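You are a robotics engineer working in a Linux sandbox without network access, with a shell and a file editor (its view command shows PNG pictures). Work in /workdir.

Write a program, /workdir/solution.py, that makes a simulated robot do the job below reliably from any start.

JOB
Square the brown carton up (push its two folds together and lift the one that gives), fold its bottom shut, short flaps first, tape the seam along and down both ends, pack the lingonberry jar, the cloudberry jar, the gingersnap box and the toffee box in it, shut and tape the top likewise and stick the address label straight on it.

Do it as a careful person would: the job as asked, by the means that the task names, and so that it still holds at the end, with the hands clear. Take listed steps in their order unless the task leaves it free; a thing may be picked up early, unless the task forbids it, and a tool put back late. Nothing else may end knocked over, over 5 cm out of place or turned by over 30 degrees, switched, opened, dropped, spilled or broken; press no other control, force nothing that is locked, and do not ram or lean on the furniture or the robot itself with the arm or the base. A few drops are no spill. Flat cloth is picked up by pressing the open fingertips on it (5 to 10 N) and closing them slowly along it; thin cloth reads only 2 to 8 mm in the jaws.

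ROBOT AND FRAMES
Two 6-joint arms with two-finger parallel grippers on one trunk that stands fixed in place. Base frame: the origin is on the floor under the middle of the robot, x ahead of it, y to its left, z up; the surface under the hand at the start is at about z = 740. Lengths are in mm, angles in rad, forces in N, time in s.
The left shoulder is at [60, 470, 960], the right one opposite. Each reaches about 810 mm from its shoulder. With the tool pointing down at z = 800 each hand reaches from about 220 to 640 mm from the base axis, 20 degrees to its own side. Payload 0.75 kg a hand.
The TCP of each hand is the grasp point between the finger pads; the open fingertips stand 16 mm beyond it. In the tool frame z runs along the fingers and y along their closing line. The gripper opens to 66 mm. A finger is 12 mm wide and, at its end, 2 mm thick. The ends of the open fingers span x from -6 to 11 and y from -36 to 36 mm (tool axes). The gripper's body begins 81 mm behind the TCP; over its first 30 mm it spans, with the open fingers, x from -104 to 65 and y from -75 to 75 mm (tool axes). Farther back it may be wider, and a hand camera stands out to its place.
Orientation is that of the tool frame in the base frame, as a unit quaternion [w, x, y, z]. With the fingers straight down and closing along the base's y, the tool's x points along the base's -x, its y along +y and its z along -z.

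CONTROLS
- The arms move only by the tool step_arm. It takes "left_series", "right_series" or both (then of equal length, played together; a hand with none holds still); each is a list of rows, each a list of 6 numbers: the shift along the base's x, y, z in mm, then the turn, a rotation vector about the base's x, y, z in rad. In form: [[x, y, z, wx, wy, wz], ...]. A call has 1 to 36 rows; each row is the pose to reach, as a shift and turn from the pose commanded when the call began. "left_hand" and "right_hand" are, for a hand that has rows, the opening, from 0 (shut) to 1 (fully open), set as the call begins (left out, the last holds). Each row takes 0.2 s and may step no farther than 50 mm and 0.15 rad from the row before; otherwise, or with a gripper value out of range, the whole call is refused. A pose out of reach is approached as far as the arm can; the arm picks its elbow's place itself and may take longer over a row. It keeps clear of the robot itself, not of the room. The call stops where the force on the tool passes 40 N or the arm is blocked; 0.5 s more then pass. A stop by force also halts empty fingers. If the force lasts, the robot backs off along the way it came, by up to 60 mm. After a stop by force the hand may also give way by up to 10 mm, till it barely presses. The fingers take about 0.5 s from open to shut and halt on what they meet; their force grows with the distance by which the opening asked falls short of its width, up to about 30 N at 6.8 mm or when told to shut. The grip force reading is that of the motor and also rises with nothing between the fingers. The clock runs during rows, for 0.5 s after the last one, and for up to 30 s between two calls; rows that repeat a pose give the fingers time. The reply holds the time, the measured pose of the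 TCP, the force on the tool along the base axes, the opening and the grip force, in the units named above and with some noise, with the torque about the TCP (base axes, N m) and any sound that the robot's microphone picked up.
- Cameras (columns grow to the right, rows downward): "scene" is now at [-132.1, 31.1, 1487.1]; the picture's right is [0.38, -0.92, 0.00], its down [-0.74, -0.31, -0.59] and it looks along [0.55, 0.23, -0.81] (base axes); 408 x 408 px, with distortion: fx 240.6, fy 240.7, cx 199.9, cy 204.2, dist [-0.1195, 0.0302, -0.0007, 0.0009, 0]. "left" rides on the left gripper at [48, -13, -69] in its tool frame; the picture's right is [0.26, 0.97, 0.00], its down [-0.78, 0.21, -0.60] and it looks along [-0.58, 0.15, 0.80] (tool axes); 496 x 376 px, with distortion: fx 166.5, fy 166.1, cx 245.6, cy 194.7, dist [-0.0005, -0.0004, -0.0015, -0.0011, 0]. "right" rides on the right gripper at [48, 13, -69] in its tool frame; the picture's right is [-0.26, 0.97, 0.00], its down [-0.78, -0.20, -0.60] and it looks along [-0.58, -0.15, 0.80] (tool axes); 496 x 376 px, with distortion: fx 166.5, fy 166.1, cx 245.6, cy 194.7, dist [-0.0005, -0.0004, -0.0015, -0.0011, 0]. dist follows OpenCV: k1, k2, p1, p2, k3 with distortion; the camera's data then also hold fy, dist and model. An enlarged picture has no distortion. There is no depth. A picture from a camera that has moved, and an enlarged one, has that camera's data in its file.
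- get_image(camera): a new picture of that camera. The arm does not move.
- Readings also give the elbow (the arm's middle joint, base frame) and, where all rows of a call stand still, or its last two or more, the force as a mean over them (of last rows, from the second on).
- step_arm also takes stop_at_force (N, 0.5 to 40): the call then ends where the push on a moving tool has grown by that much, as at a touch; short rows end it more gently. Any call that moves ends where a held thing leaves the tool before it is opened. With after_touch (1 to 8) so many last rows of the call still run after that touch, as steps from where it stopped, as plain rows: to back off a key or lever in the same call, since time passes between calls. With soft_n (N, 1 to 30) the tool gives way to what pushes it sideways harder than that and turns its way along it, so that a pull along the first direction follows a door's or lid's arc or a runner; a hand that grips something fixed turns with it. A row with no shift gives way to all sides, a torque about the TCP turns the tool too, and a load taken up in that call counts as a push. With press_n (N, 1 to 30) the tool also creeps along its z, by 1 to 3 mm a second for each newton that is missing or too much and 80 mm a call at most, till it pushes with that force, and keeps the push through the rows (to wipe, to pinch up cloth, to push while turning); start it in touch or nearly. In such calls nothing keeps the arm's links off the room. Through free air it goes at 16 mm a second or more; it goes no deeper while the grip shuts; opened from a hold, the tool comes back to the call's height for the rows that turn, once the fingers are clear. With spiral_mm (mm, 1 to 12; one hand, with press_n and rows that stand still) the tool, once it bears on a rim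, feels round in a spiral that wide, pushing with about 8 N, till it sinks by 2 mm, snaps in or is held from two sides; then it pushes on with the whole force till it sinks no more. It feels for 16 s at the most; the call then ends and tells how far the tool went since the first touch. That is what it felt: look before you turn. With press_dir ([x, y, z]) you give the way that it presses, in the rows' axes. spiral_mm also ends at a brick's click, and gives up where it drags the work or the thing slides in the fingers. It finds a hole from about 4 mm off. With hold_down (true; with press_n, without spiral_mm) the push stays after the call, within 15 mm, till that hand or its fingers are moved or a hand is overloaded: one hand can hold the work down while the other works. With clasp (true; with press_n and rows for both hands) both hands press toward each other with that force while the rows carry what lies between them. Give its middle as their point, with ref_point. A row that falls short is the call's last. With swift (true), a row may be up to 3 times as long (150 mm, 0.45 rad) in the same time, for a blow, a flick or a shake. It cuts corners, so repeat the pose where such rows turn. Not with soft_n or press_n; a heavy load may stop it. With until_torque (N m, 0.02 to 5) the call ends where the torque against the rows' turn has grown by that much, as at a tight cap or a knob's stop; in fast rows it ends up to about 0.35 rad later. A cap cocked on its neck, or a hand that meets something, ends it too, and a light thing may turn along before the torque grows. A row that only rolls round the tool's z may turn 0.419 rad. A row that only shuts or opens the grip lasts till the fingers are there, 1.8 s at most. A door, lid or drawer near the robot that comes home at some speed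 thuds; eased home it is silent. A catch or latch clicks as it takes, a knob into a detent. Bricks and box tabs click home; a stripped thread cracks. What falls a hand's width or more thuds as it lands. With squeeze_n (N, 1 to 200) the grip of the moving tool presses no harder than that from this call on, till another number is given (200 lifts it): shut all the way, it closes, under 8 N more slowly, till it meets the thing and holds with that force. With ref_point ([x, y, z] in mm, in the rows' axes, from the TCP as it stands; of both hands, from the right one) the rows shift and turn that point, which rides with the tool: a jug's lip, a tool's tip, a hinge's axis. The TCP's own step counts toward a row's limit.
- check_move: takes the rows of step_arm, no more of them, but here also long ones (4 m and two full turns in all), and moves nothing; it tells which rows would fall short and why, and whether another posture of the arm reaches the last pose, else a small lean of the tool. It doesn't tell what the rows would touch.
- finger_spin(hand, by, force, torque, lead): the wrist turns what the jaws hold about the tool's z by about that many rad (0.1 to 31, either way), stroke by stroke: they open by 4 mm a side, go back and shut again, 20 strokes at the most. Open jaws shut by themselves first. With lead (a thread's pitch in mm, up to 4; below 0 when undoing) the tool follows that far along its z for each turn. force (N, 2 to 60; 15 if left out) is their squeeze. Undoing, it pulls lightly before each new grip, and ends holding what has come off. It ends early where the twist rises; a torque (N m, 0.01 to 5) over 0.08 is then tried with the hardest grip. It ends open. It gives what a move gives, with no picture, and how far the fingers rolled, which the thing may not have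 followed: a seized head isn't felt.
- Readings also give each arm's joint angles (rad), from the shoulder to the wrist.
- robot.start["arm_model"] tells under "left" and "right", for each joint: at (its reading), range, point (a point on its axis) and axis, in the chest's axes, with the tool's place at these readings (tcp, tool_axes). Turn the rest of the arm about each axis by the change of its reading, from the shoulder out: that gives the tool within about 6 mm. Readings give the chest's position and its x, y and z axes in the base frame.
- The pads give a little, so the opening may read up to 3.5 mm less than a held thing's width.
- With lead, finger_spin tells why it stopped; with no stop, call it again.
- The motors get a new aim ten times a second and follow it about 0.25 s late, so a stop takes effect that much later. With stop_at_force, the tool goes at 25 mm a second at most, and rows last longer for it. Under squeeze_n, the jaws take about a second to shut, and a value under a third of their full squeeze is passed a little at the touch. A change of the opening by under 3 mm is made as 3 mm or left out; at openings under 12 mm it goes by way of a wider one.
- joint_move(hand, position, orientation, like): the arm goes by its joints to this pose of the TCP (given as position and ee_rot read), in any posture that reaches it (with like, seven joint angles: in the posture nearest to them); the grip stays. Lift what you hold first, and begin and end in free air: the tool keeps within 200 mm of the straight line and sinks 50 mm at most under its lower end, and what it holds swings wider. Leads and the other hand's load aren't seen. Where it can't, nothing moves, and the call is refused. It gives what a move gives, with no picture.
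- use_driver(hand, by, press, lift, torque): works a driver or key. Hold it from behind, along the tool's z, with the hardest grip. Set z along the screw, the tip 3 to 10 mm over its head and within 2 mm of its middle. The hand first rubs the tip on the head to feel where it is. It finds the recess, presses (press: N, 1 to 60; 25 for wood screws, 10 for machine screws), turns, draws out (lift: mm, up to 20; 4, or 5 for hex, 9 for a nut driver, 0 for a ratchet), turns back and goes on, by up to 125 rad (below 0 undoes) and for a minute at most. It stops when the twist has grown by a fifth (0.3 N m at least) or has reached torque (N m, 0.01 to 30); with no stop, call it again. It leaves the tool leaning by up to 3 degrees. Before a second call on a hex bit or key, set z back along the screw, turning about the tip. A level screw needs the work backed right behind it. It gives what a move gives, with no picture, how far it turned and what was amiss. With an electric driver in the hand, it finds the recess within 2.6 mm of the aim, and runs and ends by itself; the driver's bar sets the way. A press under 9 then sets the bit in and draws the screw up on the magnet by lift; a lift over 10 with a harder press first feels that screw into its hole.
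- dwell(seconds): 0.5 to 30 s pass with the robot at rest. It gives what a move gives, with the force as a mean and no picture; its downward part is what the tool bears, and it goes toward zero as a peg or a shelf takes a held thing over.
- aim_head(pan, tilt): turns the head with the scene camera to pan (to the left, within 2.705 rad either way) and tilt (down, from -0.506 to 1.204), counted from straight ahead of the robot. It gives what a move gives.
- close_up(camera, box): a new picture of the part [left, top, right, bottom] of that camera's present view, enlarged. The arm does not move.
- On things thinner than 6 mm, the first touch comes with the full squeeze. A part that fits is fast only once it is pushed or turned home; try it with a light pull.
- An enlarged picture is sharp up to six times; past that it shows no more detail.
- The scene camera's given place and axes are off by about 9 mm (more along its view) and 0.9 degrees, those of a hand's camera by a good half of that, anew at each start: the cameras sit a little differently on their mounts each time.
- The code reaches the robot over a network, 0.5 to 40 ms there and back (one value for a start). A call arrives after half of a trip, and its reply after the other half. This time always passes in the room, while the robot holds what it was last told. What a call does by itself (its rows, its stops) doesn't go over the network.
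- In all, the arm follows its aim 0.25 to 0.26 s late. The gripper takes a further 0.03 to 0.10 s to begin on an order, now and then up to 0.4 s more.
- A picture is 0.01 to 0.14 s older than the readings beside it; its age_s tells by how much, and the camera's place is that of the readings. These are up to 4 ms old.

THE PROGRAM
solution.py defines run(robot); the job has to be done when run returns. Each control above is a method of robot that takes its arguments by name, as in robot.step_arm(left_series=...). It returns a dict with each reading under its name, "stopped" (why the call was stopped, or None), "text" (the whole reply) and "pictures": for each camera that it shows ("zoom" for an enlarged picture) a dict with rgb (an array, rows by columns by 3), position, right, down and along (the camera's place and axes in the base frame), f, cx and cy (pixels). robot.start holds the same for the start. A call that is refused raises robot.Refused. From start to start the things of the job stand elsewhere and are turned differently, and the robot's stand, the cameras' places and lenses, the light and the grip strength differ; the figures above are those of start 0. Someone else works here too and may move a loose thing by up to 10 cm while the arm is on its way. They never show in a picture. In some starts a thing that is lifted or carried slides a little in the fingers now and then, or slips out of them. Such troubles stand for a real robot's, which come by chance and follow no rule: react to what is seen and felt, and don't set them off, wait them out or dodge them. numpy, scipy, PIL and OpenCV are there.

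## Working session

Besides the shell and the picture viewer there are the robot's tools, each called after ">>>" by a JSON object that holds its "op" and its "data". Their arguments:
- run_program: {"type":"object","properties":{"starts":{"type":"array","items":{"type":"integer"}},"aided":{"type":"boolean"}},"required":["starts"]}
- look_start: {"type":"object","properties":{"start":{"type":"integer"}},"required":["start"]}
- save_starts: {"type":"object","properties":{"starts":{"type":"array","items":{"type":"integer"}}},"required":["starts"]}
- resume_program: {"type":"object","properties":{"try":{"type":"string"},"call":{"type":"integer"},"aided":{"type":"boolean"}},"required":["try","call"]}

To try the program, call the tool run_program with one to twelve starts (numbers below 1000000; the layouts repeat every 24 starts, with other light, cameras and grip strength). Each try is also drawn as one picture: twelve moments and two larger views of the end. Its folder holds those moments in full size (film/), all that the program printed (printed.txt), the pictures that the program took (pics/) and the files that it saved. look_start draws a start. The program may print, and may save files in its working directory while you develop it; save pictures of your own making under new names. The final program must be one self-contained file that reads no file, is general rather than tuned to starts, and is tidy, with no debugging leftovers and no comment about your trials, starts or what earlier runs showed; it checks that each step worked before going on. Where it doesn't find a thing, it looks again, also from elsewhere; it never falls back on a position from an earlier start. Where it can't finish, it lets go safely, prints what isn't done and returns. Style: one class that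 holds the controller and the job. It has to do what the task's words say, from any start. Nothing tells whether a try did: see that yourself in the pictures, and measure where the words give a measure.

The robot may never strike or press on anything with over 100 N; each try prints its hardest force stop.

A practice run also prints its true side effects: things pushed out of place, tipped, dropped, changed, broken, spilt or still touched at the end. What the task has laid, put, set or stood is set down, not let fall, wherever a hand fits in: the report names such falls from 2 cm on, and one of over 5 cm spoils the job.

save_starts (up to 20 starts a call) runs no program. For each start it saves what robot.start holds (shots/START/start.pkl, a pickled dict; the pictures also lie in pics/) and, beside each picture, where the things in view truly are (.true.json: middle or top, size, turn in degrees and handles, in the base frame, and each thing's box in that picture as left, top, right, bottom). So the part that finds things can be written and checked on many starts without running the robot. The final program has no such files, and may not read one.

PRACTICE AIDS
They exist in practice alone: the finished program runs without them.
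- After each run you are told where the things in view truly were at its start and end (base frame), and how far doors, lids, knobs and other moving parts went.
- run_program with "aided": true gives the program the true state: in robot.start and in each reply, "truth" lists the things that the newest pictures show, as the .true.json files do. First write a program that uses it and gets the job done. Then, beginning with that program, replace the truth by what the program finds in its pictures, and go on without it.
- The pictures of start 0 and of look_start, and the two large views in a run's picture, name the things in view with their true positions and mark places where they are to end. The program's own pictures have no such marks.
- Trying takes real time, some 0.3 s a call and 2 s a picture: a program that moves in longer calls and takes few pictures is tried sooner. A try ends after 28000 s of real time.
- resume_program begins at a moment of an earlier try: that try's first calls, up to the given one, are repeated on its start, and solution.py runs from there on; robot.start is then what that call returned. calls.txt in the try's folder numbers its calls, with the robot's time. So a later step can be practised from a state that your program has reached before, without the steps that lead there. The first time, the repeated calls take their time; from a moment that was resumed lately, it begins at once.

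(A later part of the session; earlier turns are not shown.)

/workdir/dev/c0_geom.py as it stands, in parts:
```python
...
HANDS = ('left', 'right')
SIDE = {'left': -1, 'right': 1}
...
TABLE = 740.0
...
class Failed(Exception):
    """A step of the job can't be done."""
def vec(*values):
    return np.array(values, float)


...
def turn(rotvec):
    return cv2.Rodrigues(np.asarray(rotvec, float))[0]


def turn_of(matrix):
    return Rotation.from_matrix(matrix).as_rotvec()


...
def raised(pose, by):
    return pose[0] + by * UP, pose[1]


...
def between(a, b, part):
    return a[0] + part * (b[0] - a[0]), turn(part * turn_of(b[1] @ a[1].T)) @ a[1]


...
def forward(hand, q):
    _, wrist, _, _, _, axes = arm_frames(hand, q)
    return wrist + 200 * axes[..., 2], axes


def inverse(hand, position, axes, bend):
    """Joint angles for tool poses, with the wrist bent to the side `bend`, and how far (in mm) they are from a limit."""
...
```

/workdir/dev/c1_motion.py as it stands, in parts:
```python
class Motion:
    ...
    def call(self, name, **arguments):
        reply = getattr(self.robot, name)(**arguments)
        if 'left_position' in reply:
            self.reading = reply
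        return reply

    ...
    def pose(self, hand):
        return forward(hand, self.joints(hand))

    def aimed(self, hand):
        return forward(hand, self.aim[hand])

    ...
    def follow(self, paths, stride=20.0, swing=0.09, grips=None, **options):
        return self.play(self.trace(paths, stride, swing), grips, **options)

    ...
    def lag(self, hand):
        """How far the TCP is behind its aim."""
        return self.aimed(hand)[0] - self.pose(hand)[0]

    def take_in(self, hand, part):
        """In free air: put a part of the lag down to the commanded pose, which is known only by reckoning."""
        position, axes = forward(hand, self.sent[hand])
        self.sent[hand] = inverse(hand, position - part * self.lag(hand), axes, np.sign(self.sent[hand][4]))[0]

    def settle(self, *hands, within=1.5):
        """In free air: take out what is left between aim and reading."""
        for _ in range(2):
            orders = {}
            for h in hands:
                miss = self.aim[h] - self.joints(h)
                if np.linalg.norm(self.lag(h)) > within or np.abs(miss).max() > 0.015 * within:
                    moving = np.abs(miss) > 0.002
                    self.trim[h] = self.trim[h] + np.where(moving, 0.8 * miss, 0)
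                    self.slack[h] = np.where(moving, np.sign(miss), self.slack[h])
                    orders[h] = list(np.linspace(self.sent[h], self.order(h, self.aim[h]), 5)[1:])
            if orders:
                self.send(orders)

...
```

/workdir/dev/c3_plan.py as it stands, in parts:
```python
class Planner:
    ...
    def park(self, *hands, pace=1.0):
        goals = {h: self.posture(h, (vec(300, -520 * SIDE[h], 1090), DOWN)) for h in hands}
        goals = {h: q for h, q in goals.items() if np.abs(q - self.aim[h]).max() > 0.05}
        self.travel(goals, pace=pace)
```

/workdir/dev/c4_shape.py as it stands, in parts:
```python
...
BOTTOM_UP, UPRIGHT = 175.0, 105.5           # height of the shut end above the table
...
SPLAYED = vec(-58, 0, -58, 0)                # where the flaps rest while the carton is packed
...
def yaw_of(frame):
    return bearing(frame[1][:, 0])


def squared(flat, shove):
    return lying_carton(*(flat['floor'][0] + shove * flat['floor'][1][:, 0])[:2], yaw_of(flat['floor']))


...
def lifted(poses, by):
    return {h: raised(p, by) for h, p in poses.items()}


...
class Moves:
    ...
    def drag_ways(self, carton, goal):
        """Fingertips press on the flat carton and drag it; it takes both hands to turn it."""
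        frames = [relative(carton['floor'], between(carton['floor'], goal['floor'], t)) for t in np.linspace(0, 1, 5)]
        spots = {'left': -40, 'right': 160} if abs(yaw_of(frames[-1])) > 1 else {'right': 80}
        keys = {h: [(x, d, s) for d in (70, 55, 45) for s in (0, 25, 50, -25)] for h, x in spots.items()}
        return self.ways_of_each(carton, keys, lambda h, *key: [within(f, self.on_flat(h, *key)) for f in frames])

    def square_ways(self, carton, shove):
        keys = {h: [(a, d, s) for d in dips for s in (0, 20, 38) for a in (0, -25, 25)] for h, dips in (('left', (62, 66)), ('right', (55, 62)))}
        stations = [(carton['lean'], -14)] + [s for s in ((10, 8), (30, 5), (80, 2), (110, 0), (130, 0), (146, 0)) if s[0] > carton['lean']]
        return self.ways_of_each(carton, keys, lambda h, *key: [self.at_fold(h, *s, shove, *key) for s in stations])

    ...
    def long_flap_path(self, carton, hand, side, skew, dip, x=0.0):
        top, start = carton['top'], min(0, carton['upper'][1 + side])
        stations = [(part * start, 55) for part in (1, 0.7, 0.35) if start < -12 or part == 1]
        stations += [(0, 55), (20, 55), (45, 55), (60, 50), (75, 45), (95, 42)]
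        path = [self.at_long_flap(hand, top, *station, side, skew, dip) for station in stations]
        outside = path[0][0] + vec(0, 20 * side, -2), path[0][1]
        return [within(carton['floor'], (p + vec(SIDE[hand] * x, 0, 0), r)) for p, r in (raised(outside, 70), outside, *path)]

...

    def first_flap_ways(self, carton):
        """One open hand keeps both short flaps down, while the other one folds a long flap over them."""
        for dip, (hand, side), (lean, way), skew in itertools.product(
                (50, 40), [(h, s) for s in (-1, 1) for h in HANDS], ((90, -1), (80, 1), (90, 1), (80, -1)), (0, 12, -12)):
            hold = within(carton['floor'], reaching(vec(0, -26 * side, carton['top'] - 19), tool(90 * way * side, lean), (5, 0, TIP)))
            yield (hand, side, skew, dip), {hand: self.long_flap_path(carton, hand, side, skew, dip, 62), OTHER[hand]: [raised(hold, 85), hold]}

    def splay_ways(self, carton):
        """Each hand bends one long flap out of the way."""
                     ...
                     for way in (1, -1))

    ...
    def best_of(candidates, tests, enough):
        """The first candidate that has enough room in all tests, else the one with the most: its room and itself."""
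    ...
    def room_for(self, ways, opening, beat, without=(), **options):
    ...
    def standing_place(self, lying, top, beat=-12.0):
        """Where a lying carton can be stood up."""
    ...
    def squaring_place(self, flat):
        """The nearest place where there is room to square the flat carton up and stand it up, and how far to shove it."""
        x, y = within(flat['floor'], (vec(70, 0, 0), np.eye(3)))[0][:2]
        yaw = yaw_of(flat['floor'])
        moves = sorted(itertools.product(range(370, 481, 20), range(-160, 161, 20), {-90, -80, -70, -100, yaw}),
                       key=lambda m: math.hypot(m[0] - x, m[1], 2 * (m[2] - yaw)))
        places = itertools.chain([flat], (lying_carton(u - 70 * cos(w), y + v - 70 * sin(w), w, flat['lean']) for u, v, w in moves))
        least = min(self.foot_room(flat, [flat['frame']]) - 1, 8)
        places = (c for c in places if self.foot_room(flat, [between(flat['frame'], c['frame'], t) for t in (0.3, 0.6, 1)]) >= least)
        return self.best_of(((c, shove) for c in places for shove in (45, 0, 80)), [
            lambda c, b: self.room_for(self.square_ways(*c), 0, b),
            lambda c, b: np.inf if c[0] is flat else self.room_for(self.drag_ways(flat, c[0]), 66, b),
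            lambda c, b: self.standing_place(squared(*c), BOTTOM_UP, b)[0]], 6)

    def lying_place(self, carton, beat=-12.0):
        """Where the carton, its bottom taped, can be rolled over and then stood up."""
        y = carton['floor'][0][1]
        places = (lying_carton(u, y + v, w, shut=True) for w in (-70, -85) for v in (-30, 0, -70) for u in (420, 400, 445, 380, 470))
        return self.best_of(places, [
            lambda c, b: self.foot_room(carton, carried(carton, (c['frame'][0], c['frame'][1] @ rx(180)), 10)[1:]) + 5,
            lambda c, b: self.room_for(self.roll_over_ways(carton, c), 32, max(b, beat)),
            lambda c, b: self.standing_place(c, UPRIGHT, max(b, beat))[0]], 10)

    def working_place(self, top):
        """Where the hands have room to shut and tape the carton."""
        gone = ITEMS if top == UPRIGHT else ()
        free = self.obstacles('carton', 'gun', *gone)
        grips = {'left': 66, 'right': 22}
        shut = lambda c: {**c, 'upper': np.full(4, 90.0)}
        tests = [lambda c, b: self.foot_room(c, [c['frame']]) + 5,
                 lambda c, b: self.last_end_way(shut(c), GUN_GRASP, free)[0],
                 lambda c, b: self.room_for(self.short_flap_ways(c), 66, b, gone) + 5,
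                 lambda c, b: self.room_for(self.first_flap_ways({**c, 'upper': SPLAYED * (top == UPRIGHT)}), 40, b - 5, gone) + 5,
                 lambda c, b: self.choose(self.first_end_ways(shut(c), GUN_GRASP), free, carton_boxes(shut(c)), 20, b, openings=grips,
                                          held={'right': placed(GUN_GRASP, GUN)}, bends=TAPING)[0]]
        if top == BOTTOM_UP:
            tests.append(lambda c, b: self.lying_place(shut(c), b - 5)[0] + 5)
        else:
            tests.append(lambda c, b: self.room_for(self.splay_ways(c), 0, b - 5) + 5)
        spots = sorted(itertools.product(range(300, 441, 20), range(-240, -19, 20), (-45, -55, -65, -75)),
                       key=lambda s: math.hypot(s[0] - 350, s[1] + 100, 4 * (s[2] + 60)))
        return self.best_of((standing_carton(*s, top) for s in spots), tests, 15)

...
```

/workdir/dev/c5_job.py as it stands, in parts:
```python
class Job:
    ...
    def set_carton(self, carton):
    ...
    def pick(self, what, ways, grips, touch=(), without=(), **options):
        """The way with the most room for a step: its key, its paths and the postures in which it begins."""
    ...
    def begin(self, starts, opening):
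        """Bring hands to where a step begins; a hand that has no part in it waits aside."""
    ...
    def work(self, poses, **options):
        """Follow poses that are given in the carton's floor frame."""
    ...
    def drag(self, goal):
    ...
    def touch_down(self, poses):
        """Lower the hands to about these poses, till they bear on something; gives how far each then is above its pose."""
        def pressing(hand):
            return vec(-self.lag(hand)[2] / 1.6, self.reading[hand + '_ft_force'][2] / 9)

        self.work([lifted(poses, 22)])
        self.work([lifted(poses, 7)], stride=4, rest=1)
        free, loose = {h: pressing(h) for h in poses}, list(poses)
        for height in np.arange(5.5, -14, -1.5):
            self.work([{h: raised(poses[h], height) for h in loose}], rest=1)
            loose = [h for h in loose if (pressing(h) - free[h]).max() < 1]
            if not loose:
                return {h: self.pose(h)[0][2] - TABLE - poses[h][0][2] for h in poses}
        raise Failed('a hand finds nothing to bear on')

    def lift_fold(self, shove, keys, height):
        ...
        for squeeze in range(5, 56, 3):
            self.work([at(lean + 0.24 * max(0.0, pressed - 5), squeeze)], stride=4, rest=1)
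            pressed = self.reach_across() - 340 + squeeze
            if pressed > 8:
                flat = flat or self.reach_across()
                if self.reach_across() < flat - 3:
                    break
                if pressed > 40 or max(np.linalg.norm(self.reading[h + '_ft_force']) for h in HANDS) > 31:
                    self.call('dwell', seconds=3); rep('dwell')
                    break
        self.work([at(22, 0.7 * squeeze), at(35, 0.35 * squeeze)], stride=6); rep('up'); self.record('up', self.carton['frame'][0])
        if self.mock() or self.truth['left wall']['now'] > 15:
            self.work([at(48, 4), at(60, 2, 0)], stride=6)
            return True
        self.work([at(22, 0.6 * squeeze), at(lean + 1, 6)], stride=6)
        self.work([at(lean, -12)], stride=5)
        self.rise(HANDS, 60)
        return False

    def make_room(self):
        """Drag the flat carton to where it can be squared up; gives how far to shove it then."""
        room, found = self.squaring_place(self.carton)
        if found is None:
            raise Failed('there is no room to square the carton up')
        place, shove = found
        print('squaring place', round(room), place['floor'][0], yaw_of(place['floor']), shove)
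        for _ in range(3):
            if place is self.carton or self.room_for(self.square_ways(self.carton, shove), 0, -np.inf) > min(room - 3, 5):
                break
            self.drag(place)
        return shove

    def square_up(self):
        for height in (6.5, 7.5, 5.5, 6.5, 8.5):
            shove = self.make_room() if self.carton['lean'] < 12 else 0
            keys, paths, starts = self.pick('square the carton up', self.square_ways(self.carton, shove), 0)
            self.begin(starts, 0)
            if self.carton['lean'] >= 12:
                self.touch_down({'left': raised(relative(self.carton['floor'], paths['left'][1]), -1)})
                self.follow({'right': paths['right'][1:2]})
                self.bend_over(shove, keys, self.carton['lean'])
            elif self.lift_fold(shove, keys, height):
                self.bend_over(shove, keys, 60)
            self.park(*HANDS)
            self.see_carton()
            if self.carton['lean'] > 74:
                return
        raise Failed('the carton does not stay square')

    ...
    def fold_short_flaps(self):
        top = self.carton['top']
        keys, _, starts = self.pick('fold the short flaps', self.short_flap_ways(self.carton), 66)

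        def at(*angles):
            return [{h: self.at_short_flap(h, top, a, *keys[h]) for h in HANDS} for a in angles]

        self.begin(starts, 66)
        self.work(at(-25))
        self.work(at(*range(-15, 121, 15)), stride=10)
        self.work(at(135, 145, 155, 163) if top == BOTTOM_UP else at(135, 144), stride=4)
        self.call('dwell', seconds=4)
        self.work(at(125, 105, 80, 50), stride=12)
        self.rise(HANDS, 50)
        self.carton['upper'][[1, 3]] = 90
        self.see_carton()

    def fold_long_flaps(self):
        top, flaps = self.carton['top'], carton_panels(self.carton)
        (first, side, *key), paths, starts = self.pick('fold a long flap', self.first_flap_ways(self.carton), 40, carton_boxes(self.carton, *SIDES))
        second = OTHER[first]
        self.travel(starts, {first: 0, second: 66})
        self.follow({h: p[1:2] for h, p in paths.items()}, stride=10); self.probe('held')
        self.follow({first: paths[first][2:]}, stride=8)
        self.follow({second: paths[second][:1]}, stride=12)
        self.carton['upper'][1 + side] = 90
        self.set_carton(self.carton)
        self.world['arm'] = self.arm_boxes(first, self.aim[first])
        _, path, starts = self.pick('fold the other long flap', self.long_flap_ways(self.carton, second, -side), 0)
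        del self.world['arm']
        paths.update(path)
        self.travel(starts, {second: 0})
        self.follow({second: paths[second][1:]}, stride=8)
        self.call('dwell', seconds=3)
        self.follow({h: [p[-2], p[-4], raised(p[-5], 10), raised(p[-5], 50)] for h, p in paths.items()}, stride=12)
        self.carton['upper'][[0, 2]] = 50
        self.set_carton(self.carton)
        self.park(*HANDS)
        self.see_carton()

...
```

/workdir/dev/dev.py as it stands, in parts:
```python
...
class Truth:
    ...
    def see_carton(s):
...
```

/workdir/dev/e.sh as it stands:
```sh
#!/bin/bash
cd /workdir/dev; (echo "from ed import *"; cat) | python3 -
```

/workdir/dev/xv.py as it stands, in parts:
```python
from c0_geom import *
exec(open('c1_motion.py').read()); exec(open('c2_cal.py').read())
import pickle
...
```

View /workdir/pics/m.png

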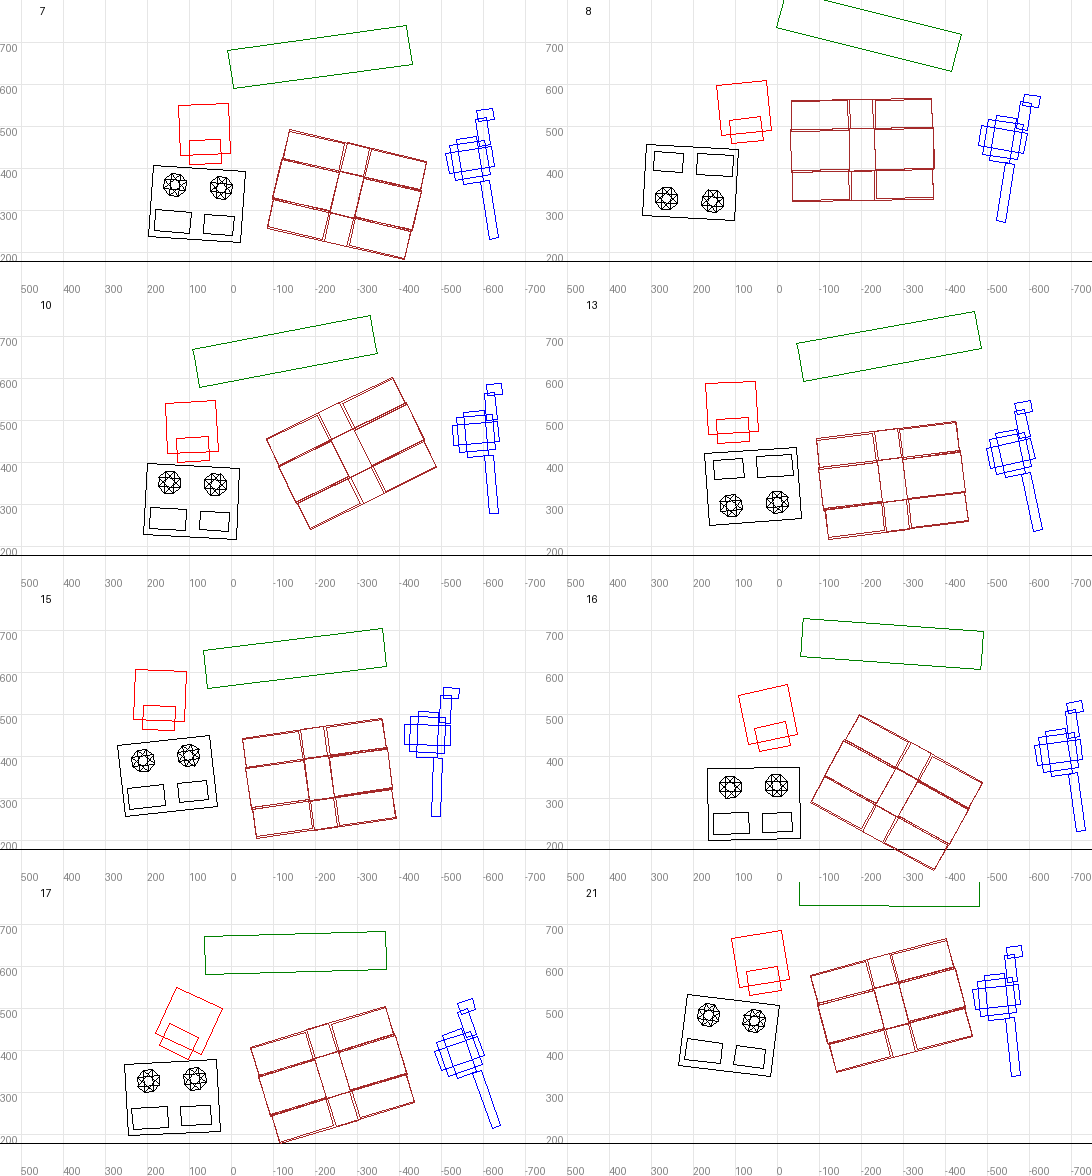

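```bash
cd /workdir/dev; ./e.sh <<'EOF'
sub('c4_shape.py','''    def first_flap_ways(self, carton):''','''    def both_flap_ways(self, carton):
        """Each hand folds one long flap; their pushes cancel, so that the empty carton doesn't slide."""
        def ways(hand, side):
            for dip, skew in itertools.product((50, 60), (25, 12, 0, -12)):
                yield (skew, dip), self.long_flap_path(carton, hand, side, skew, dip)
        return tuple({h: ways(h, way * SIDE[h]) for h in HANDS} for way in (1, -1))

    def first_flap_ways(self, carton):''')
sub('c4_shape.py','''                 lambda c, b: self.room_for(self.first_flap_ways({**c, 'upper': SPLAYED * (top == UPRIGHT)}), 40, b - 5, gone) + 5,
''','')
sub('c4_shape.py','''            tests.append(lambda c, b: self.lying_place(shut(c), b - 5)[0] + 5)
        else:
            tests.append(lambda c, b: self.room_for(self.splay_ways(c), 0, b - 5) + 5)
''','''            tests += [lambda c, b: self.room_for(self.both_flap_ways(c), 0, b - 5) + 5,
                      lambda c, b: self.lying_place(shut(c), b - 5)[0] + 5]
        else:
            tests += [lambda c, b: self.room_for(self.first_flap_ways({**c, 'upper': SPLAYED}), 40, b - 5, gone) + 5,
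                      lambda c, b: self.room_for(self.splay_ways(c), 0, b - 5) + 5]
''')
between('c4_shape.py','''        return self.best_of(((c, shove) for c in places''','''    def lying_place(''','''        return self.squaring_room(flat, places)

    def squaring_room(self, flat, places):
        return self.best_of(((c, shove) for c in places for shove in (45, 0, 80)), [
            lambda c, b: self.room_for(self.square_ways(*c), 0, b),
            lambda c, b: np.inf if c[0] is flat else self.room_for(self.drag_ways(flat, c[0]), 66, b),
            lambda c, b: self.standing_place(squared(*c), BOTTOM_UP, b)[0]], 6)

''')
between('c5_job.py','''    def fold_long_flaps(self):''','''        (first, side, *key), paths''','''    def fold_long_flaps(self):
        paths = self.fold_both() if self.carton['top'] == BOTTOM_UP else self.fold_in_turn()
        self.call('dwell', seconds=3)
        self.follow({h: [p[-2], p[-4], raised(p[-5], 10), raised(p[-5], 50)] for h, p in paths.items()}, stride=12)
        self.carton['upper'][[0, 2]] = 50
        self.set_carton(self.carton)
        self.park(*HANDS)
        self.see_carton()

    def fold_both(self):
        _, paths, starts = self.pick('fold the long flaps', self.both_flap_ways(self.carton), 0)
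        self.begin(starts, 0)
        self.follow({h: p[1:] for h, p in paths.items()}, stride=8)
        return paths

    def fold_in_turn(self):
''')
between('c5_job.py','''        self.call('dwell', seconds=3)
        self.follow({h: [p[-2], p[-4], raised(p[-5], 10), raised(p[-5], 50)] for h, p in paths.items()}, stride=12)
        self.carton['upper'][[0, 2]] = 50
        self.set_carton(self.carton)
        self.park(*HANDS)
        self.see_carton()

    def splay''','''(self):
        top = self.carton['top']
        keys, _, starts = self.pick('bend the long''','''        return paths

    def splay''')
between('c5_job.py','''        place, shove = found
''','''    def square_up(''','''        place, shove = found
        print('squaring place', round(room), place['floor'][0], yaw_of(place['floor']), shove)
        for attempt in range(3):
            here, found = self.squaring_room(self.carton, [self.carton])
            print('  here', round(here), found and found[1])
            if here > min(room - 3 - 3 * attempt, 3):
                return found[1] if found else shove
            self.drag(place)
        return shove

''')
between('c5_job.py','''        def pressing(hand):''','''        raise Failed('a hand finds''','''        def pressing(hand):
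            return vec(-self.lag(hand)[2] / 3.5, self.reading[hand + '_ft_force'][2] / 9)

        self.work([lifted(poses, 22)])
        self.work([lifted(poses, 7)], stride=4, rest=1)
        free, loose = {h: pressing(h) for h in poses}, list(poses)
        for height in np.arange(5, -18, -2):
            self.work([{h: raised(poses[h], height) for h in loose}], rest=1)
            loose = [h for h in loose if (pressing(h) - free[h]).max() < 1]
            if not loose:
                return {h: self.pose(h)[0][2] - TABLE - poses[h][0][2] for h in poses}
''')
between('c1_motion.py','''        position, axes = forward(hand, self.sent[hand])
        self.sent[hand] = inverse(''','''    def settle(''','''        position, axes = forward(hand, self.sent[hand])
        twist = turn_of(self.pose(hand)[1] @ self.aimed(hand)[1].T)
        axes = turn(part * twist * (np.linalg.norm(twist) > 0.025)) @ axes
        self.sent[hand] = inverse(hand, position - part * self.lag(hand), axes, np.sign(self.sent[hand][4]))[0]

''')
EOF
grep -n "def fold_in_turn" -A22 c5_job.py; cat c0_geom.py | sed -n 1,400p | grep -n "^def \|^[A-Z_, ]* =" | tr '\n' ';'; ./go.sh f1.py 8 cal label; python3 mock.py 8 | tail -5
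```

```text
198:    def fold_in_turn(self):
199-        (first, side, *key), paths, starts = self.pick('fold a long flap', self.first_flap_ways(self.carton), 40, carton_boxes(self.carton, *SIDES))
200-        second = OTHER[first]
201-        self.travel(starts, {first: 0, second: 66})
202-        self.follow({h: p[1:2] for h, p in paths.items()}, stride=10); self.probe('held')
203-        self.follow({first: paths[first][2:]}, stride=8)
204-        self.follow({second: paths[second][:1]}, stride=12)
205-        self.carton['upper'][1 + side] = 90
206-        self.set_carton(self.carton)
207-        self.world['arm'] = self.arm_boxes(first, self.aim[first])
208-        _, path, starts = self.pick('fold the other long flap', self.long_flap_ways(self.carton, second, -side), 0)
209-        del self.world['arm']
210-        paths.update(path)
211-        self.travel(starts, {second: 0})
212-        self.follow({second: paths[second][1:]}, stride=8)
213-        return paths
214-
215-    def splay(self):
216-        top = self.carton['top']
217-        keys, _, starts = self.pick('bend the long flaps out', self.splay_ways(self.carton), 0)
218-
219-        def at(*angles):
220-            return [{h: self.at_long_flap(h, top, a, 55, *keys[h], True) for h in HANDS} for a in angles]
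10:HANDS = ('left', 'right');11:SIDE = {'left': -1, 'right': 1};12:OTHER = {'left': 'right', 'right': 'left'};13:TABLE = 740.0;14:ITEMS = ('gingersnap box', 'toffee box', 'lingonberry jar', 'cloudberry jar');15:UP = np.array([0.0, 0.0, 1.0]);16:DOWN = np.diag([-1.0, 1.0, -1.0]);17:FLANGE = np.array([[0.0, 0.0, 1.0], [0.0, 1.0, 0.0], [-1.0, 0.0, 0.0]]);18:JOINT_RANGE = np.array([[-3.054, 3.054], [-1.815, 1.221], [0.035, 3.106],;20:TIP = 16.0                                  # fingertips beyond the TCP;21:TOE, HEEL = (-0.5, 0, TIP), (10.0, 0, TIP)  # the corners of their ends; the heel is on the camera's side;28:def vec(*values):;32:def unit(v):;36:def turn(rotvec):;40:def turn_of(matrix):;44:def about(axis, degrees):;56:def rx(degrees):;60:def ry(degrees):;64:def rz(degrees):;68:def cos(degrees):;72:def sin(degrees):;76:def bearing(v):;80:def wrap(degrees, period=360.0):;84:def tool(heading, dip=90.0, roll=0.0):;90:def reaching(point, axes, spot):;95:def raised(pose, by):;99:def backed(pose, by):;103:def within(frame, pose):;108:def relative(frame, pose):;112:def carrier(thing, grasp):;118:def between(a, b, part):;122:def shoulder_of(hand):;126:def arm_frames(hand, q):;136:def forward(hand, q):;141:def inverse(hand, position, axes, bend):;158:def subdivide(paths, stride, swing):;175:def joint_axes(hand, q):;183:def joint_torques(pivots, directions, point, force):;188:def arm_weight(hand, q):;196:def block(low, high):;202:def placed(frame, boxes):;206:def skin(boxes, step):;215:def gaps(points, boxes, far=60.0):;231:def project(view, points):;244:def rays(view, pixels):;253:def on_level(view, pixels, z):;258:def displaced(view, position, rotation):;263:def resample(view, points):; mock ok, 860 s
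```

>>> {"op": "run_program", "data": {"starts": [132,133,134,135,136,137], "aided": true}}

```text
start 132: the program ran to its end; ended at 391 s after 202 calls; force stops 0; side effects: parcel back bottom is still touched; parcel front bottom is still touched; parcel gun is still touched; picture: runs/078_start132/film.png
truly, at the start (base frame, mm): brown carton middle [307.0, -49.0, 742.0], turned -79.0 degrees; lingonberry jar middle [232.0, 338.0, 781.0], turned 84.0 degrees; brown carton inside top [263.0, -58.0, 813.0], turned -79.0 degrees; cloudberry jar middle [244.0, 447.0, 781.0], turned 84.0 degrees; gingersnap box middle [318.0, 328.0, 768.0], turned 84.0 degrees; toffee box middle [331.0, 438.0, 765.0], turned 84.0 degrees; address label middle [446.0, 340.0, 815.0], turned -113.0 degrees; brown carton left wall middle [301.0, -20.0, 748.0], turned to 2.0 degrees (shut 90.0, open 0.0); brown carton left bottom flap middle [220.0, -35.0, 748.0], turned to 0.0 degrees (shut 90.0, open 0.0); brown carton left top flap middle [382.0, -4.0, 748.0], turned to 0.0 degrees (shut 90.0, open 0.0); brown carton front bottom flap middle [222.0, -66.0, 742.0], turned to 0.0 degrees (shut 90.0, open 0.0); brown carton front top flap middle [392.0, -33.0, 742.0], turned to 0.0 degrees (shut 90.0, open 0.0); brown carton back wall middle [333.0, -187.0, 751.0], turned to 178.0 degrees (shut 90.0, open 0.0); brown carton back bottom flap middle [248.0, -203.0, 751.0], turned to 0.0 degrees (shut 90.0, open 0.0); brown carton back top flap middle [418.0, -171.0, 751.0], turned to 0.0 degrees (shut 90.0, open 0.0); label feeder middle [470.0, 330.0, 777.0], turned -113.0 degrees
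truly, at the end (base frame, mm): brown carton middle [291.0, -121.0, 861.0], turned -69.0 degrees; lingonberry jar middle [232.0, 338.0, 781.0], turned 84.0 degrees; brown carton inside top [358.0, -95.0, 906.0], turned -69.0 degrees; cloudberry jar middle [244.0, 447.0, 781.0], turned 84.0 degrees; gingersnap box middle [318.0, 328.0, 768.0], turned 84.0 degrees; toffee box middle [331.0, 438.0, 765.0], turned 84.0 degrees; address label middle [446.0, 340.0, 815.0], turned -113.0 degrees; brown carton back bottom flap middle [392.0, -84.0, 912.0], turned to 90.2 degrees (shut 90.0, open 0.0); brown carton front bottom flap middle [324.0, -108.0, 912.0], turned to 90.5 degrees (shut 90.0, open 0.0); brown carton right bottom flap middle [383.0, -158.0, 907.0], turned to 92.0 degrees (shut 90.0, open 0.0); blue tape gun middle [286.0, 91.0, 972.0], turned -64.0 degrees; brown carton left bottom flap middle [334.0, -35.0, 906.0], turned to 93.0 degrees (shut 90.0, open 0.0); brown carton back wall middle [426.0, -71.0, 861.0], turned to 91.1 degrees (shut 90.0, open 0.0); brown carton right wall middle [395.0, -191.0, 861.0], turned to 88.9 degrees (shut 90.0, open 0.0); brown carton left wall middle [321.0, -1.0, 861.0], turned to 88.9 degrees (shut 90.0, open 0.0); brown carton back top flap middle [425.0, -71.0, 775.0], turned to 0.3 degrees (shut 90.0, open 0.0)
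truly, parts that move: brown carton left wall turns from 90 (shut) to 0 (open) degrees: 2 at the start, 2 to 135.1 on the way, 88.9 at the end; brown carton left bottom flap turns from 90 (shut) to 0 (open) degrees: 0 at the start, 0 to 157.5 on the way, 93 at the end; brown carton left top flap turns from 90 (shut) to 0 (open) degrees: 0 at the start, 0 to 0 on the way, 0 at the end; brown carton front bottom flap turns from 90 (shut) to 0 (open) degrees: 0 at the start, 0 to 90.5 on the way, 90.5 at the end; brown carton front top flap turns from 90 (shut) to 0 (open) degrees: 0 at the start, 0 to 1.9 on the way, 0.7 at the end; brown carton back wall turns from 90 (shut) to 0 (open) degrees: 178 at the start, 45 to 178 on the way, 91.1 at the end; brown carton back bottom flap turns from 90 (shut) to 0 (open) degrees: 0 at the start, -1.7 to 90.4 on the way, 90.2 at the end; brown carton back top flap turns from 90 (shut) to 0 (open) degrees: 0 at the start, -1.7 to 0.7 on the way, 0.3 at the end
EXC Failed('the tape does not take') [('run', 2142), ('run', 2168), ('tape_end', 1639), ('tape', 1627), ('stick', 1590)]

start 133: the program ran to its end; ended at 1077 s after 538 calls; force stops 0; side effects: none; picture: runs/078_start133/film.png
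truly, at the start (base frame, mm): brown carton middle [348.0, -205.0, 742.0], turned -83.0 degrees; lingonberry jar middle [304.0, -1.0, 781.0], turned 94.0 degrees; brown carton inside top [303.0, -210.0, 813.0], turned -83.0 degrees; cloudberry jar middle [296.0, 109.0, 781.0], turned 94.0 degrees; gingersnap box middle [391.0, 5.0, 768.0], turned 94.0 degrees; toffee box middle [383.0, 115.0, 765.0], turned 94.0 degrees; address label middle [504.0, 106.0, 815.0], turned -87.0 degrees; preserve board middle [342.0, 57.0, 744.0], turned 94.0 degrees; brown carton left wall middle [344.0, -175.0, 748.0], turned to 2.0 degrees (shut 90.0, open 0.0); brown carton back wall middle [365.0, -344.0, 751.0], turned to 178.0 degrees (shut 90.0, open 0.0); brown carton left bottom flap middle [262.0, -185.0, 748.0], turned to 0.0 degrees (shut 90.0, open 0.0); brown carton front bottom flap middle [262.0, -216.0, 742.0], turned to 0.0 degrees (shut 90.0, open 0.0); brown carton back bottom flap middle [279.0, -354.0, 751.0], turned to 0.0 degrees (shut 90.0, open 0.0); brown carton left top flap middle [426.0, -165.0, 748.0], turned to 0.0 degrees (shut 90.0, open 0.0); brown carton front top flap middle [433.0, -194.0, 742.0], turned to 0.0 degrees (shut 90.0, open 0.0); brown carton back top flap middle [451.0, -333.0, 751.0], turned to 0.0 degrees (shut 90.0, open 0.0)
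truly, at the end (base frame, mm): brown carton middle [404.0, -123.0, 792.0], turned -49.0 degrees; lingonberry jar middle [376.0, -146.0, 776.0], turned 133.0 degrees; brown carton inside top [350.0, -170.0, 748.0], turned -49.0 degrees; cloudberry jar middle [325.0, -194.0, 776.0], turned 164.0 degrees; gingersnap box middle [386.0, -214.0, 767.0], turned 37.0 degrees; toffee box middle [295.0, -144.0, 765.0], turned -139.0 degrees; address label middle [329.0, -185.0, 846.0], turned -140.0 degrees; blue tape gun middle [378.0, -569.0, 769.0], turned 18.0 degrees; brown carton right top flap middle [394.0, -224.0, 839.0], turned to 89.8 degrees (shut 90.0, open 0.0); brown carton back top flap middle [327.0, -198.0, 843.0], turned to 90.2 degrees (shut 90.0, open 0.0); brown carton right wall middle [419.0, -250.0, 792.0], turned to 87.3 degrees (shut 90.0, open 0.0); brown carton back wall middle [300.0, -222.0, 792.0], turned to 92.7 degrees (shut 90.0, open 0.0)
truly, parts that move: brown carton left wall turns from 90 (shut) to 0 (open) degrees: 2 at the start, 2 to 135 on the way, 87.3 at the end; brown carton back wall turns from 90 (shut) to 0 (open) degrees: 178 at the start, 45 to 178 on the way, 92.7 at the end; brown carton left bottom flap turns from 90 (shut) to 0 (open) degrees: 0 at the start, 0 to 153.8 on the way, 89.7 at the end; brown carton front bottom flap turns from 90 (shut) to 0 (open) degrees: 0 at the start, -1.5 to 90.4 on the way, 90 at the end; brown carton back bottom flap turns from 90 (shut) to 0 (open) degrees: 0 at the start, -1.5 to 90.4 on the way, 90 at the end; brown carton left top flap turns from 90 (shut) to 0 (open) degrees: 0 at the start, 0 to 132.7 on the way, 89.9 at the end; brown carton front top flap turns from 90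 (shut) to 0 (open) degrees: 0 at the start, -103.3 to 90.3 on the way, 90.1 at the end; brown carton back top flap turns from 90 (shut) to 0 (open) degrees: 0 at the start, -112.5 to 90.3 on the way, 90.2 at the end
END

start 134: the program ran to its end; ended at 292 s after 161 calls; force stops 0; side effects: parcel gun is still touched; parcel back bottom is still touched; parcel front bottom is still touched; picture: runs/078_start134/film.png
truly, at the start (base frame, mm): brown carton middle [413.0, -78.0, 742.0], turned -80.0 degrees; lingonberry jar middle [403.0, 296.0, 781.0], turned -87.0 degrees; brown carton inside top [369.0, -85.0, 813.0], turned -80.0 degrees; cloudberry jar middle [409.0, 186.0, 781.0], turned -87.0 degrees; gingersnap box middle [317.0, 292.0, 768.0], turned -87.0 degrees; toffee box middle [322.0, 182.0, 765.0], turned -87.0 degrees; address label middle [529.0, 271.0, 815.0], turned -111.0 degrees; brown carton left bottom flap middle [327.0, -62.0, 748.0], turned to 0.0 degrees (shut 90.0, open 0.0); brown carton left wall middle [408.0, -48.0, 748.0], turned to 2.0 degrees (shut 90.0, open 0.0); brown carton front bottom flap middle [328.0, -92.0, 742.0], turned to 0.0 degrees (shut 90.0, open 0.0); brown carton left top flap middle [490.0, -35.0, 748.0], turned to 0.0 degrees (shut 90.0, open 0.0); preserve board middle [364.0, 239.0, 744.0], turned -87.0 degrees; brown carton front top flap middle [499.0, -64.0, 742.0], turned to 0.0 degrees (shut 90.0, open 0.0); brown carton back bottom flap middle [352.0, -230.0, 751.0], turned to 0.0 degrees (shut 90.0, open 0.0); brown carton back wall middle [437.0, -216.0, 751.0], turned to 178.0 degrees (shut 90.0, open 0.0); label feeder middle [553.0, 262.0, 777.0], turned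 -111.0 degrees
truly, at the end (base frame, mm): brown carton middle [329.0, -109.0, 861.0], turned -68.0 degrees; lingonberry jar middle [403.0, 296.0, 781.0], turned -87.0 degrees; brown carton inside top [396.0, -82.0, 906.0], turned -68.0 degrees; cloudberry jar middle [409.0, 186.0, 781.0], turned -87.0 degrees; gingersnap box middle [317.0, 292.0, 768.0], turned -87.0 degrees; toffee box middle [322.0, 182.0, 765.0], turned -87.0 degrees; address label middle [529.0, 271.0, 815.0], turned -111.0 degrees; brown carton front bottom flap middle [326.0, -110.0, 947.0], turned to -4.7 degrees (shut 90.0, open 0.0); blue tape gun middle [483.0, -304.0, 939.0], turned 114.0 degrees; brown carton back bottom flap middle [441.0, -70.0, 937.0], turned to 43.9 degrees (shut 90.0, open 0.0); brown carton left bottom flap middle [371.0, -24.0, 906.0], turned to 93.4 degrees (shut 90.0, open 0.0); brown carton right bottom flap middle [422.0, -146.0, 908.0], turned to 90.5 degrees (shut 90.0, open 0.0); brown carton left wall middle [359.0, 10.0, 861.0], turned to 87.8 degrees (shut 90.0, open 0.0); brown carton back wall middle [464.0, -60.0, 861.0], turned to 92.2 degrees (shut 90.0, open 0.0); brown carton front top flap middle [327.0, -110.0, 775.0], turned to -4.2 degrees (shut 90.0, open 0.0); brown carton left top flap middle [359.0, 10.0, 779.0], turned to 0.0 degrees (shut 90.0, open 0.0)
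truly, parts that move: brown carton left bottom flap turns from 90 (shut) to 0 (open) degrees: 0 at the start, 0 to 159.3 on the way, 93.4 at the end; brown carton left wall turns from 90 (shut) to 0 (open) degrees: 2 at the start, 2 to 135 on the way, 87.8 at the end; brown carton front bottom flap turns from 90 (shut) to 0 (open) degrees: 0 at the start, -4.7 to 14.8 on the way, -4.7 at the end; brown carton left top flap turns from 90 (shut) to 0 (open) degrees: 0 at the start, 0 to 0 on the way, 0 at the end; brown carton front top flap turns from 90 (shut) to 0 (open) degrees: 0 at the start, -4.2 to 0.8 on the way, -4.2 at the end; brown carton back bottom flap turns from 90 (shut) to 0 (open) degrees: 0 at the start, -1.4 to 43.9 on the way, 43.9 at the end; brown carton back wall turns from 90 (shut) to 0 (open) degrees: 178 at the start, 45 to 178 on the way, 92.2 at the end; brown carton back top flap turns from 90 (shut) to 0 (open) degrees: 0 at the start, 0 to 1.1 on the way, 1.1 at the end
EXC Failed('the tape does not take') [('run', 2142), ('run', 2168), ('tape_end', 1639), ('tape', 1612), ('stick', 1590)]

start 135: the program ran to its end; ended at 474 s after 227 calls; force stops 0; side effects: parcel back bottom is still touched; parcel front bottom is still touched; parcel gun is still touched; picture: runs/078_start135/film.png
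truly, at the start (base frame, mm): brown carton middle [337.0, -141.0, 742.0], turned -82.0 degrees; lingonberry jar middle [389.0, 210.0, 781.0], turned -84.0 degrees; brown carton inside top [293.0, -147.0, 813.0], turned -82.0 degrees; cloudberry jar middle [401.0, 101.0, 781.0], turned -84.0 degrees; gingersnap box middle [303.0, 201.0, 768.0], turned -84.0 degrees; toffee box middle [315.0, 91.0, 765.0], turned -84.0 degrees; address label middle [519.0, 170.0, 815.0], turned -92.0 degrees; brown carton left wall middle [333.0, -111.0, 748.0], turned to 2.0 degrees (shut 90.0, open 0.0); brown carton left bottom flap middle [251.0, -122.0, 748.0], turned to 0.0 degrees (shut 90.0, open 0.0); brown carton front bottom flap middle [252.0, -153.0, 742.0], turned to 0.0 degrees (shut 90.0, open 0.0); brown carton left top flap middle [415.0, -100.0, 748.0], turned to 0.0 degrees (shut 90.0, open 0.0); brown carton front top flap middle [423.0, -129.0, 742.0], turned to 0.0 degrees (shut 90.0, open 0.0); brown carton back wall middle [356.0, -280.0, 751.0], turned to 178.0 degrees (shut 90.0, open 0.0); brown carton back bottom flap middle [270.0, -291.0, 751.0], turned to 0.0 degrees (shut 90.0, open 0.0); brown carton back top flap middle [442.0, -268.0, 751.0], turned to 0.0 degrees (shut 90.0, open 0.0); preserve board middle [353.0, 151.0, 744.0], turned -84.0 degrees
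truly, at the end (base frame, mm): brown carton middle [277.0, -140.0, 861.0], turned -68.0 degrees; lingonberry jar middle [388.0, 212.0, 781.0], turned -83.0 degrees; brown carton inside top [343.0, -113.0, 906.0], turned -68.0 degrees; cloudberry jar middle [400.0, 103.0, 781.0], turned -83.0 degrees; gingersnap box middle [302.0, 202.0, 768.0], turned -83.0 degrees; toffee box middle [314.0, 93.0, 765.0], turned -83.0 degrees; address label middle [519.0, 170.0, 815.0], turned -92.0 degrees; brown carton back bottom flap middle [379.0, -106.0, 912.0], turned to 89.7 degrees (shut 90.0, open 0.0); brown carton front bottom flap middle [310.0, -127.0, 912.0], turned to 90.3 degrees (shut 90.0, open 0.0); brown carton right bottom flap middle [370.0, -177.0, 906.0], turned to 93.0 degrees (shut 90.0, open 0.0); blue tape gun middle [265.0, 74.0, 972.0], turned -69.0 degrees; brown carton back wall middle [412.0, -92.0, 861.0], turned to 92.6 degrees (shut 90.0, open 0.0); brown carton left bottom flap middle [318.0, -55.0, 908.0], turned to 90.0 degrees (shut 90.0, open 0.0); brown carton right wall middle [382.0, -211.0, 861.0], turned to 87.4 degrees (shut 90.0, open 0.0); brown carton left wall middle [307.0, -22.0, 861.0], turned to 87.4 degrees (shut 90.0, open 0.0); brown carton back top flap middle [412.0, -92.0, 775.0], turned to 0.4 degrees (shut 90.0, open 0.0)
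truly, parts that move: brown carton left wall turns from 90 (shut) to 0 (open) degrees: 2 at the start, 2 to 135 on the way, 87.4 at the end; brown carton left bottom flap turns from 90 (shut) to 0 (open) degrees: 0 at the start, 0 to 153.7 on the way, 90 at the end; brown carton front bottom flap turns from 90 (shut) to 0 (open) degrees: 0 at the start, -1.5 to 90.4 on the way, 90.3 at the end; brown carton left top flap turns from 90 (shut) to 0 (open) degrees: 0 at the start, 0 to 0.3 on the way, 0.3 at the end; brown carton front top flap turns from 90 (shut) to 0 (open) degrees: 0 at the start, 0 to 1.4 on the way, 1.2 at the end; brown carton back wall turns from 90 (shut) to 0 (open) degrees: 178 at the start, 45 to 178 on the way, 92.6 at the end; brown carton back bottom flap turns from 90 (shut) to 0 (open) degrees: 0 at the start, -1.5 to 89.8 on the way, 89.7 at the end; brown carton back top flap turns from 90 (shut) to 0 (open) degrees: 0 at the start, -0.3 to 0.4 on the way, 0.4 at the end
EXC Failed('the tape does not take') [('run', 2142), ('run', 2168), ('tape_end', 1639), ('tape', 1627), ('stick', 1590)]

start 136: the program ran to its end; ended at 211 s after 113 calls; force stops 0; side effects: none; picture: runs/078_start136/film.png
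truly, at the start (base frame, mm): brown carton middle [347.0, -224.0, 742.0], turned -119.0 degrees; lingonberry jar middle [326.0, 111.0, 781.0], turned -89.0 degrees; brown carton inside top [308.0, -203.0, 813.0], turned -119.0 degrees; cloudberry jar middle [329.0, 1.0, 781.0], turned -89.0 degrees; gingersnap box middle [239.0, 109.0, 768.0], turned -89.0 degrees; toffee box middle [242.0, -1.0, 765.0], turned -89.0 degrees; address label middle [474.0, 16.0, 815.0], turned -78.0 degrees; brown carton back top flap middle [355.0, -389.0, 751.0], turned to 0.0 degrees (shut 90.0, open 0.0); brown carton front top flap middle [423.0, -266.0, 742.0], turned to 0.0 degrees (shut 90.0, open 0.0); brown carton left top flap middle [434.0, -238.0, 748.0], turned to 0.0 degrees (shut 90.0, open 0.0); brown carton back wall middle [280.0, -347.0, 751.0], turned to 178.0 degrees (shut 90.0, open 0.0); brown carton left wall middle [362.0, -198.0, 748.0], turned to 2.0 degrees (shut 90.0, open 0.0); parcel leaflet middle [705.0, -279.0, 873.0], turned -94.0 degrees; preserve board middle [286.0, 55.0, 744.0], turned -89.0 degrees; brown carton back bottom flap middle [204.0, -305.0, 751.0], turned to 0.0 degrees (shut 90.0, open 0.0); brown carton front bottom flap middle [271.0, -183.0, 742.0], turned to 0.0 degrees (shut 90.0, open 0.0)
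truly, at the end (base frame, mm): brown carton middle [335.0, -294.0, 742.0], turned -98.0 degrees; lingonberry jar middle [326.0, 111.0, 781.0], turned -89.0 degrees; brown carton inside top [291.0, -288.0, 813.0], turned -98.0 degrees; cloudberry jar middle [329.0, 1.0, 781.0], turned -89.0 degrees; gingersnap box middle [239.0, 109.0, 768.0], turned -89.0 degrees; toffee box middle [242.0, -1.0, 765.0], turned -89.0 degrees; address label middle [474.0, 16.0, 815.0], turned -78.0 degrees; brown carton back wall middle [334.0, -303.0, 885.0], turned to 93.6 degrees (shut 90.0, open 0.0); brown carton right wall middle [320.0, -399.0, 813.0], turned to 86.4 degrees (shut 90.0, open 0.0); brown carton right bottom flap middle [239.0, -388.0, 813.0], turned to 0.0 degrees (shut 90.0, open 0.0); brown carton back bottom flap middle [248.0, -291.0, 885.0], turned to 0.0 degrees (shut 90.0, open 0.0); brown carton right top flap middle [402.0, -411.0, 813.0], turned to 0.1 degrees (shut 90.0, open 0.0); brown carton back top flap middle [419.0, -315.0, 885.0], turned to 0.0 degrees (shut 90.0, open 0.0); blue tape gun middle [370.0, -685.0, 769.0], turned 8.0 degrees; brown carton front bottom flap middle [249.0, -282.0, 742.0], turned to 0.2 degrees (shut 90.0, open 0.0); brown carton front top flap middle [420.0, -306.0, 743.0], turned to 1.2 degrees (shut 90.0, open 0.0)
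truly, parts that move: brown carton back top flap turns from 90 (shut) to 0 (open) degrees: 0 at the start, 0 to 0 on the way, 0 at the end; brown carton front top flap turns from 90 (shut) to 0 (open) degrees: 0 at the start, 0 to 1.2 on the way, 1.2 at the end; brown carton left top flap turns from 90 (shut) to 0 (open) degrees: 0 at the start, 0 to 0.1 on the way, 0.1 at the end; brown carton back wall turns from 90 (shut) to 0 (open) degrees: 178 at the start, 45 to 178 on the way, 93.6 at the end; brown carton left wall turns from 90 (shut) to 0 (open) degrees: 2 at the start, 2 to 135.1 on the way, 89.3 at the end; brown carton back bottom flap turns from 90 (shut) to 0 (open) degrees: 0 at the start, 0 to 0 on the way, 0 at the end; brown carton front bottom flap turns from 90 (shut) to 0 (open) degrees: 0 at the start, 0 to 0.2 on the way, 0.2 at the end; brown carton left bottom flap turns from 90 (shut) to 0 (open) degrees: 0 at the start, 0 to 0 on the way, 0 at the end
EXC TypeError("'NoneType' object is not subscriptable") [('stand_up', 1468), ('carry', 1449), ('pick', 1318), ('choose', 708), ('pinch_ways', 1107)]

start 137: the program ran to its end; ended at 365 s after 177 calls; force stops 0; side effects: parcel back bottom is still touched; parcel gun is still touched; parcel front bottom is still touched; picture: runs/078_start137/film.png
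truly, at the start (base frame, mm): brown carton middle [320.0, -175.0, 742.0], turned -73.0 degrees; lingonberry jar middle [326.0, 196.0, 781.0], turned -87.0 degrees; brown carton inside top [277.0, -189.0, 813.0], turned -73.0 degrees; cloudberry jar middle [331.0, 87.0, 781.0], turned -87.0 degrees; gingersnap box middle [239.0, 192.0, 768.0], turned -87.0 degrees; toffee box middle [244.0, 83.0, 765.0], turned -87.0 degrees; address label middle [446.0, 111.0, 815.0], turned -115.0 degrees; brown carton left wall middle [311.0, -147.0, 748.0], turned to 2.0 degrees (shut 90.0, open 0.0); brown carton left top flap middle [389.0, -122.0, 748.0], turned to 0.0 degrees (shut 90.0, open 0.0); brown carton front top flap middle [402.0, -150.0, 742.0], turned to 0.0 degrees (shut 90.0, open 0.0); brown carton left bottom flap middle [232.0, -171.0, 748.0], turned to 0.0 degrees (shut 90.0, open 0.0); brown carton front bottom flap middle [237.0, -201.0, 742.0], turned to 0.0 degrees (shut 90.0, open 0.0); brown carton back wall middle [362.0, -309.0, 751.0], turned to 178.0 degrees (shut 90.0, open 0.0); brown carton back top flap middle [444.0, -283.0, 751.0], turned to 0.0 degrees (shut 90.0, open 0.0); preserve board middle [286.0, 140.0, 744.0], turned -87.0 degrees; brown carton back bottom flap middle [279.0, -335.0, 751.0], turned to 0.0 degrees (shut 90.0, open 0.0)
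truly, at the end (base frame, mm): brown carton middle [313.0, -116.0, 860.0], turned -78.0 degrees; lingonberry jar middle [326.0, 196.0, 781.0], turned -87.0 degrees; brown carton inside top [383.0, -102.0, 905.0], turned -78.0 degrees; cloudberry jar middle [331.0, 87.0, 781.0], turned -87.0 degrees; gingersnap box middle [239.0, 192.0, 768.0], turned -87.0 degrees; toffee box middle [244.0, 83.0, 765.0], turned -87.0 degrees; address label middle [446.0, 111.0, 815.0], turned -115.0 degrees; brown carton back bottom flap middle [424.0, -100.0, 930.0], turned to 60.1 degrees (shut 90.0, open 0.0); brown carton left bottom flap middle [369.0, -40.0, 906.0], turned to 91.9 degrees (shut 90.0, open 0.0); blue tape gun middle [425.0, -342.0, 946.0], turned 99.0 degrees; brown carton front bottom flap middle [330.0, -112.0, 942.0], turned to 30.1 degrees (shut 90.0, open 0.0); brown carton right bottom flap middle [398.0, -169.0, 907.0], turned to 90.1 degrees (shut 90.0, open 0.0); brown carton back wall middle [455.0, -94.0, 861.0], turned to 92.7 degrees (shut 90.0, open 0.0); brown carton left wall middle [364.0, -5.0, 861.0], turned to 87.3 degrees (shut 90.0, open 0.0); brown carton right wall middle [404.0, -205.0, 861.0], turned to 87.3 degrees (shut 90.0, open 0.0); brown carton back top flap middle [456.0, -93.0, 775.0], turned to -1.0 degrees (shut 90.0, open 0.0)
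truly, parts that move: brown carton left wall turns from 90 (shut) to 0 (open) degrees: 2 at the start, 2 to 135 on the way, 87.3 at the end; brown carton left top flap turns from 90 (shut) to 0 (open) degrees: 0 at the start, 0 to 0 on the way, 0 at the end; brown carton front top flap turns from 90 (shut) to 0 (open) degrees: 0 at the start, -3.2 to 1.2 on the way, -1.3 at the end; brown carton left bottom flap turns from 90 (shut) to 0 (open) degrees: 0 at the start, 0 to 157 on the way, 91.9 at the end; brown carton front bottom flap turns from 90 (shut) to 0 (open) degrees: 0 at the start, 0 to 30.1 on the way, 30.1 at the end; brown carton back wall turns from 90 (shut) to 0 (open) degrees: 178 at the start, 45 to 178 on the way, 92.7 at the end; brown carton back top flap turns from 90 (shut) to 0 (open) degrees: 0 at the start, -1.8 to 4.4 on the way, -1 at the end; brown carton back bottom flap turns from 90 (shut) to 0 (open) degrees: 0 at the start, -1.7 to 84.2 on the way, 60.1 at the end
EXC Failed('the tape does not take') [('run', 2142), ('run', 2168), ('tape_end', 1639), ('tape', 1612), ('stick', 1590)]
```

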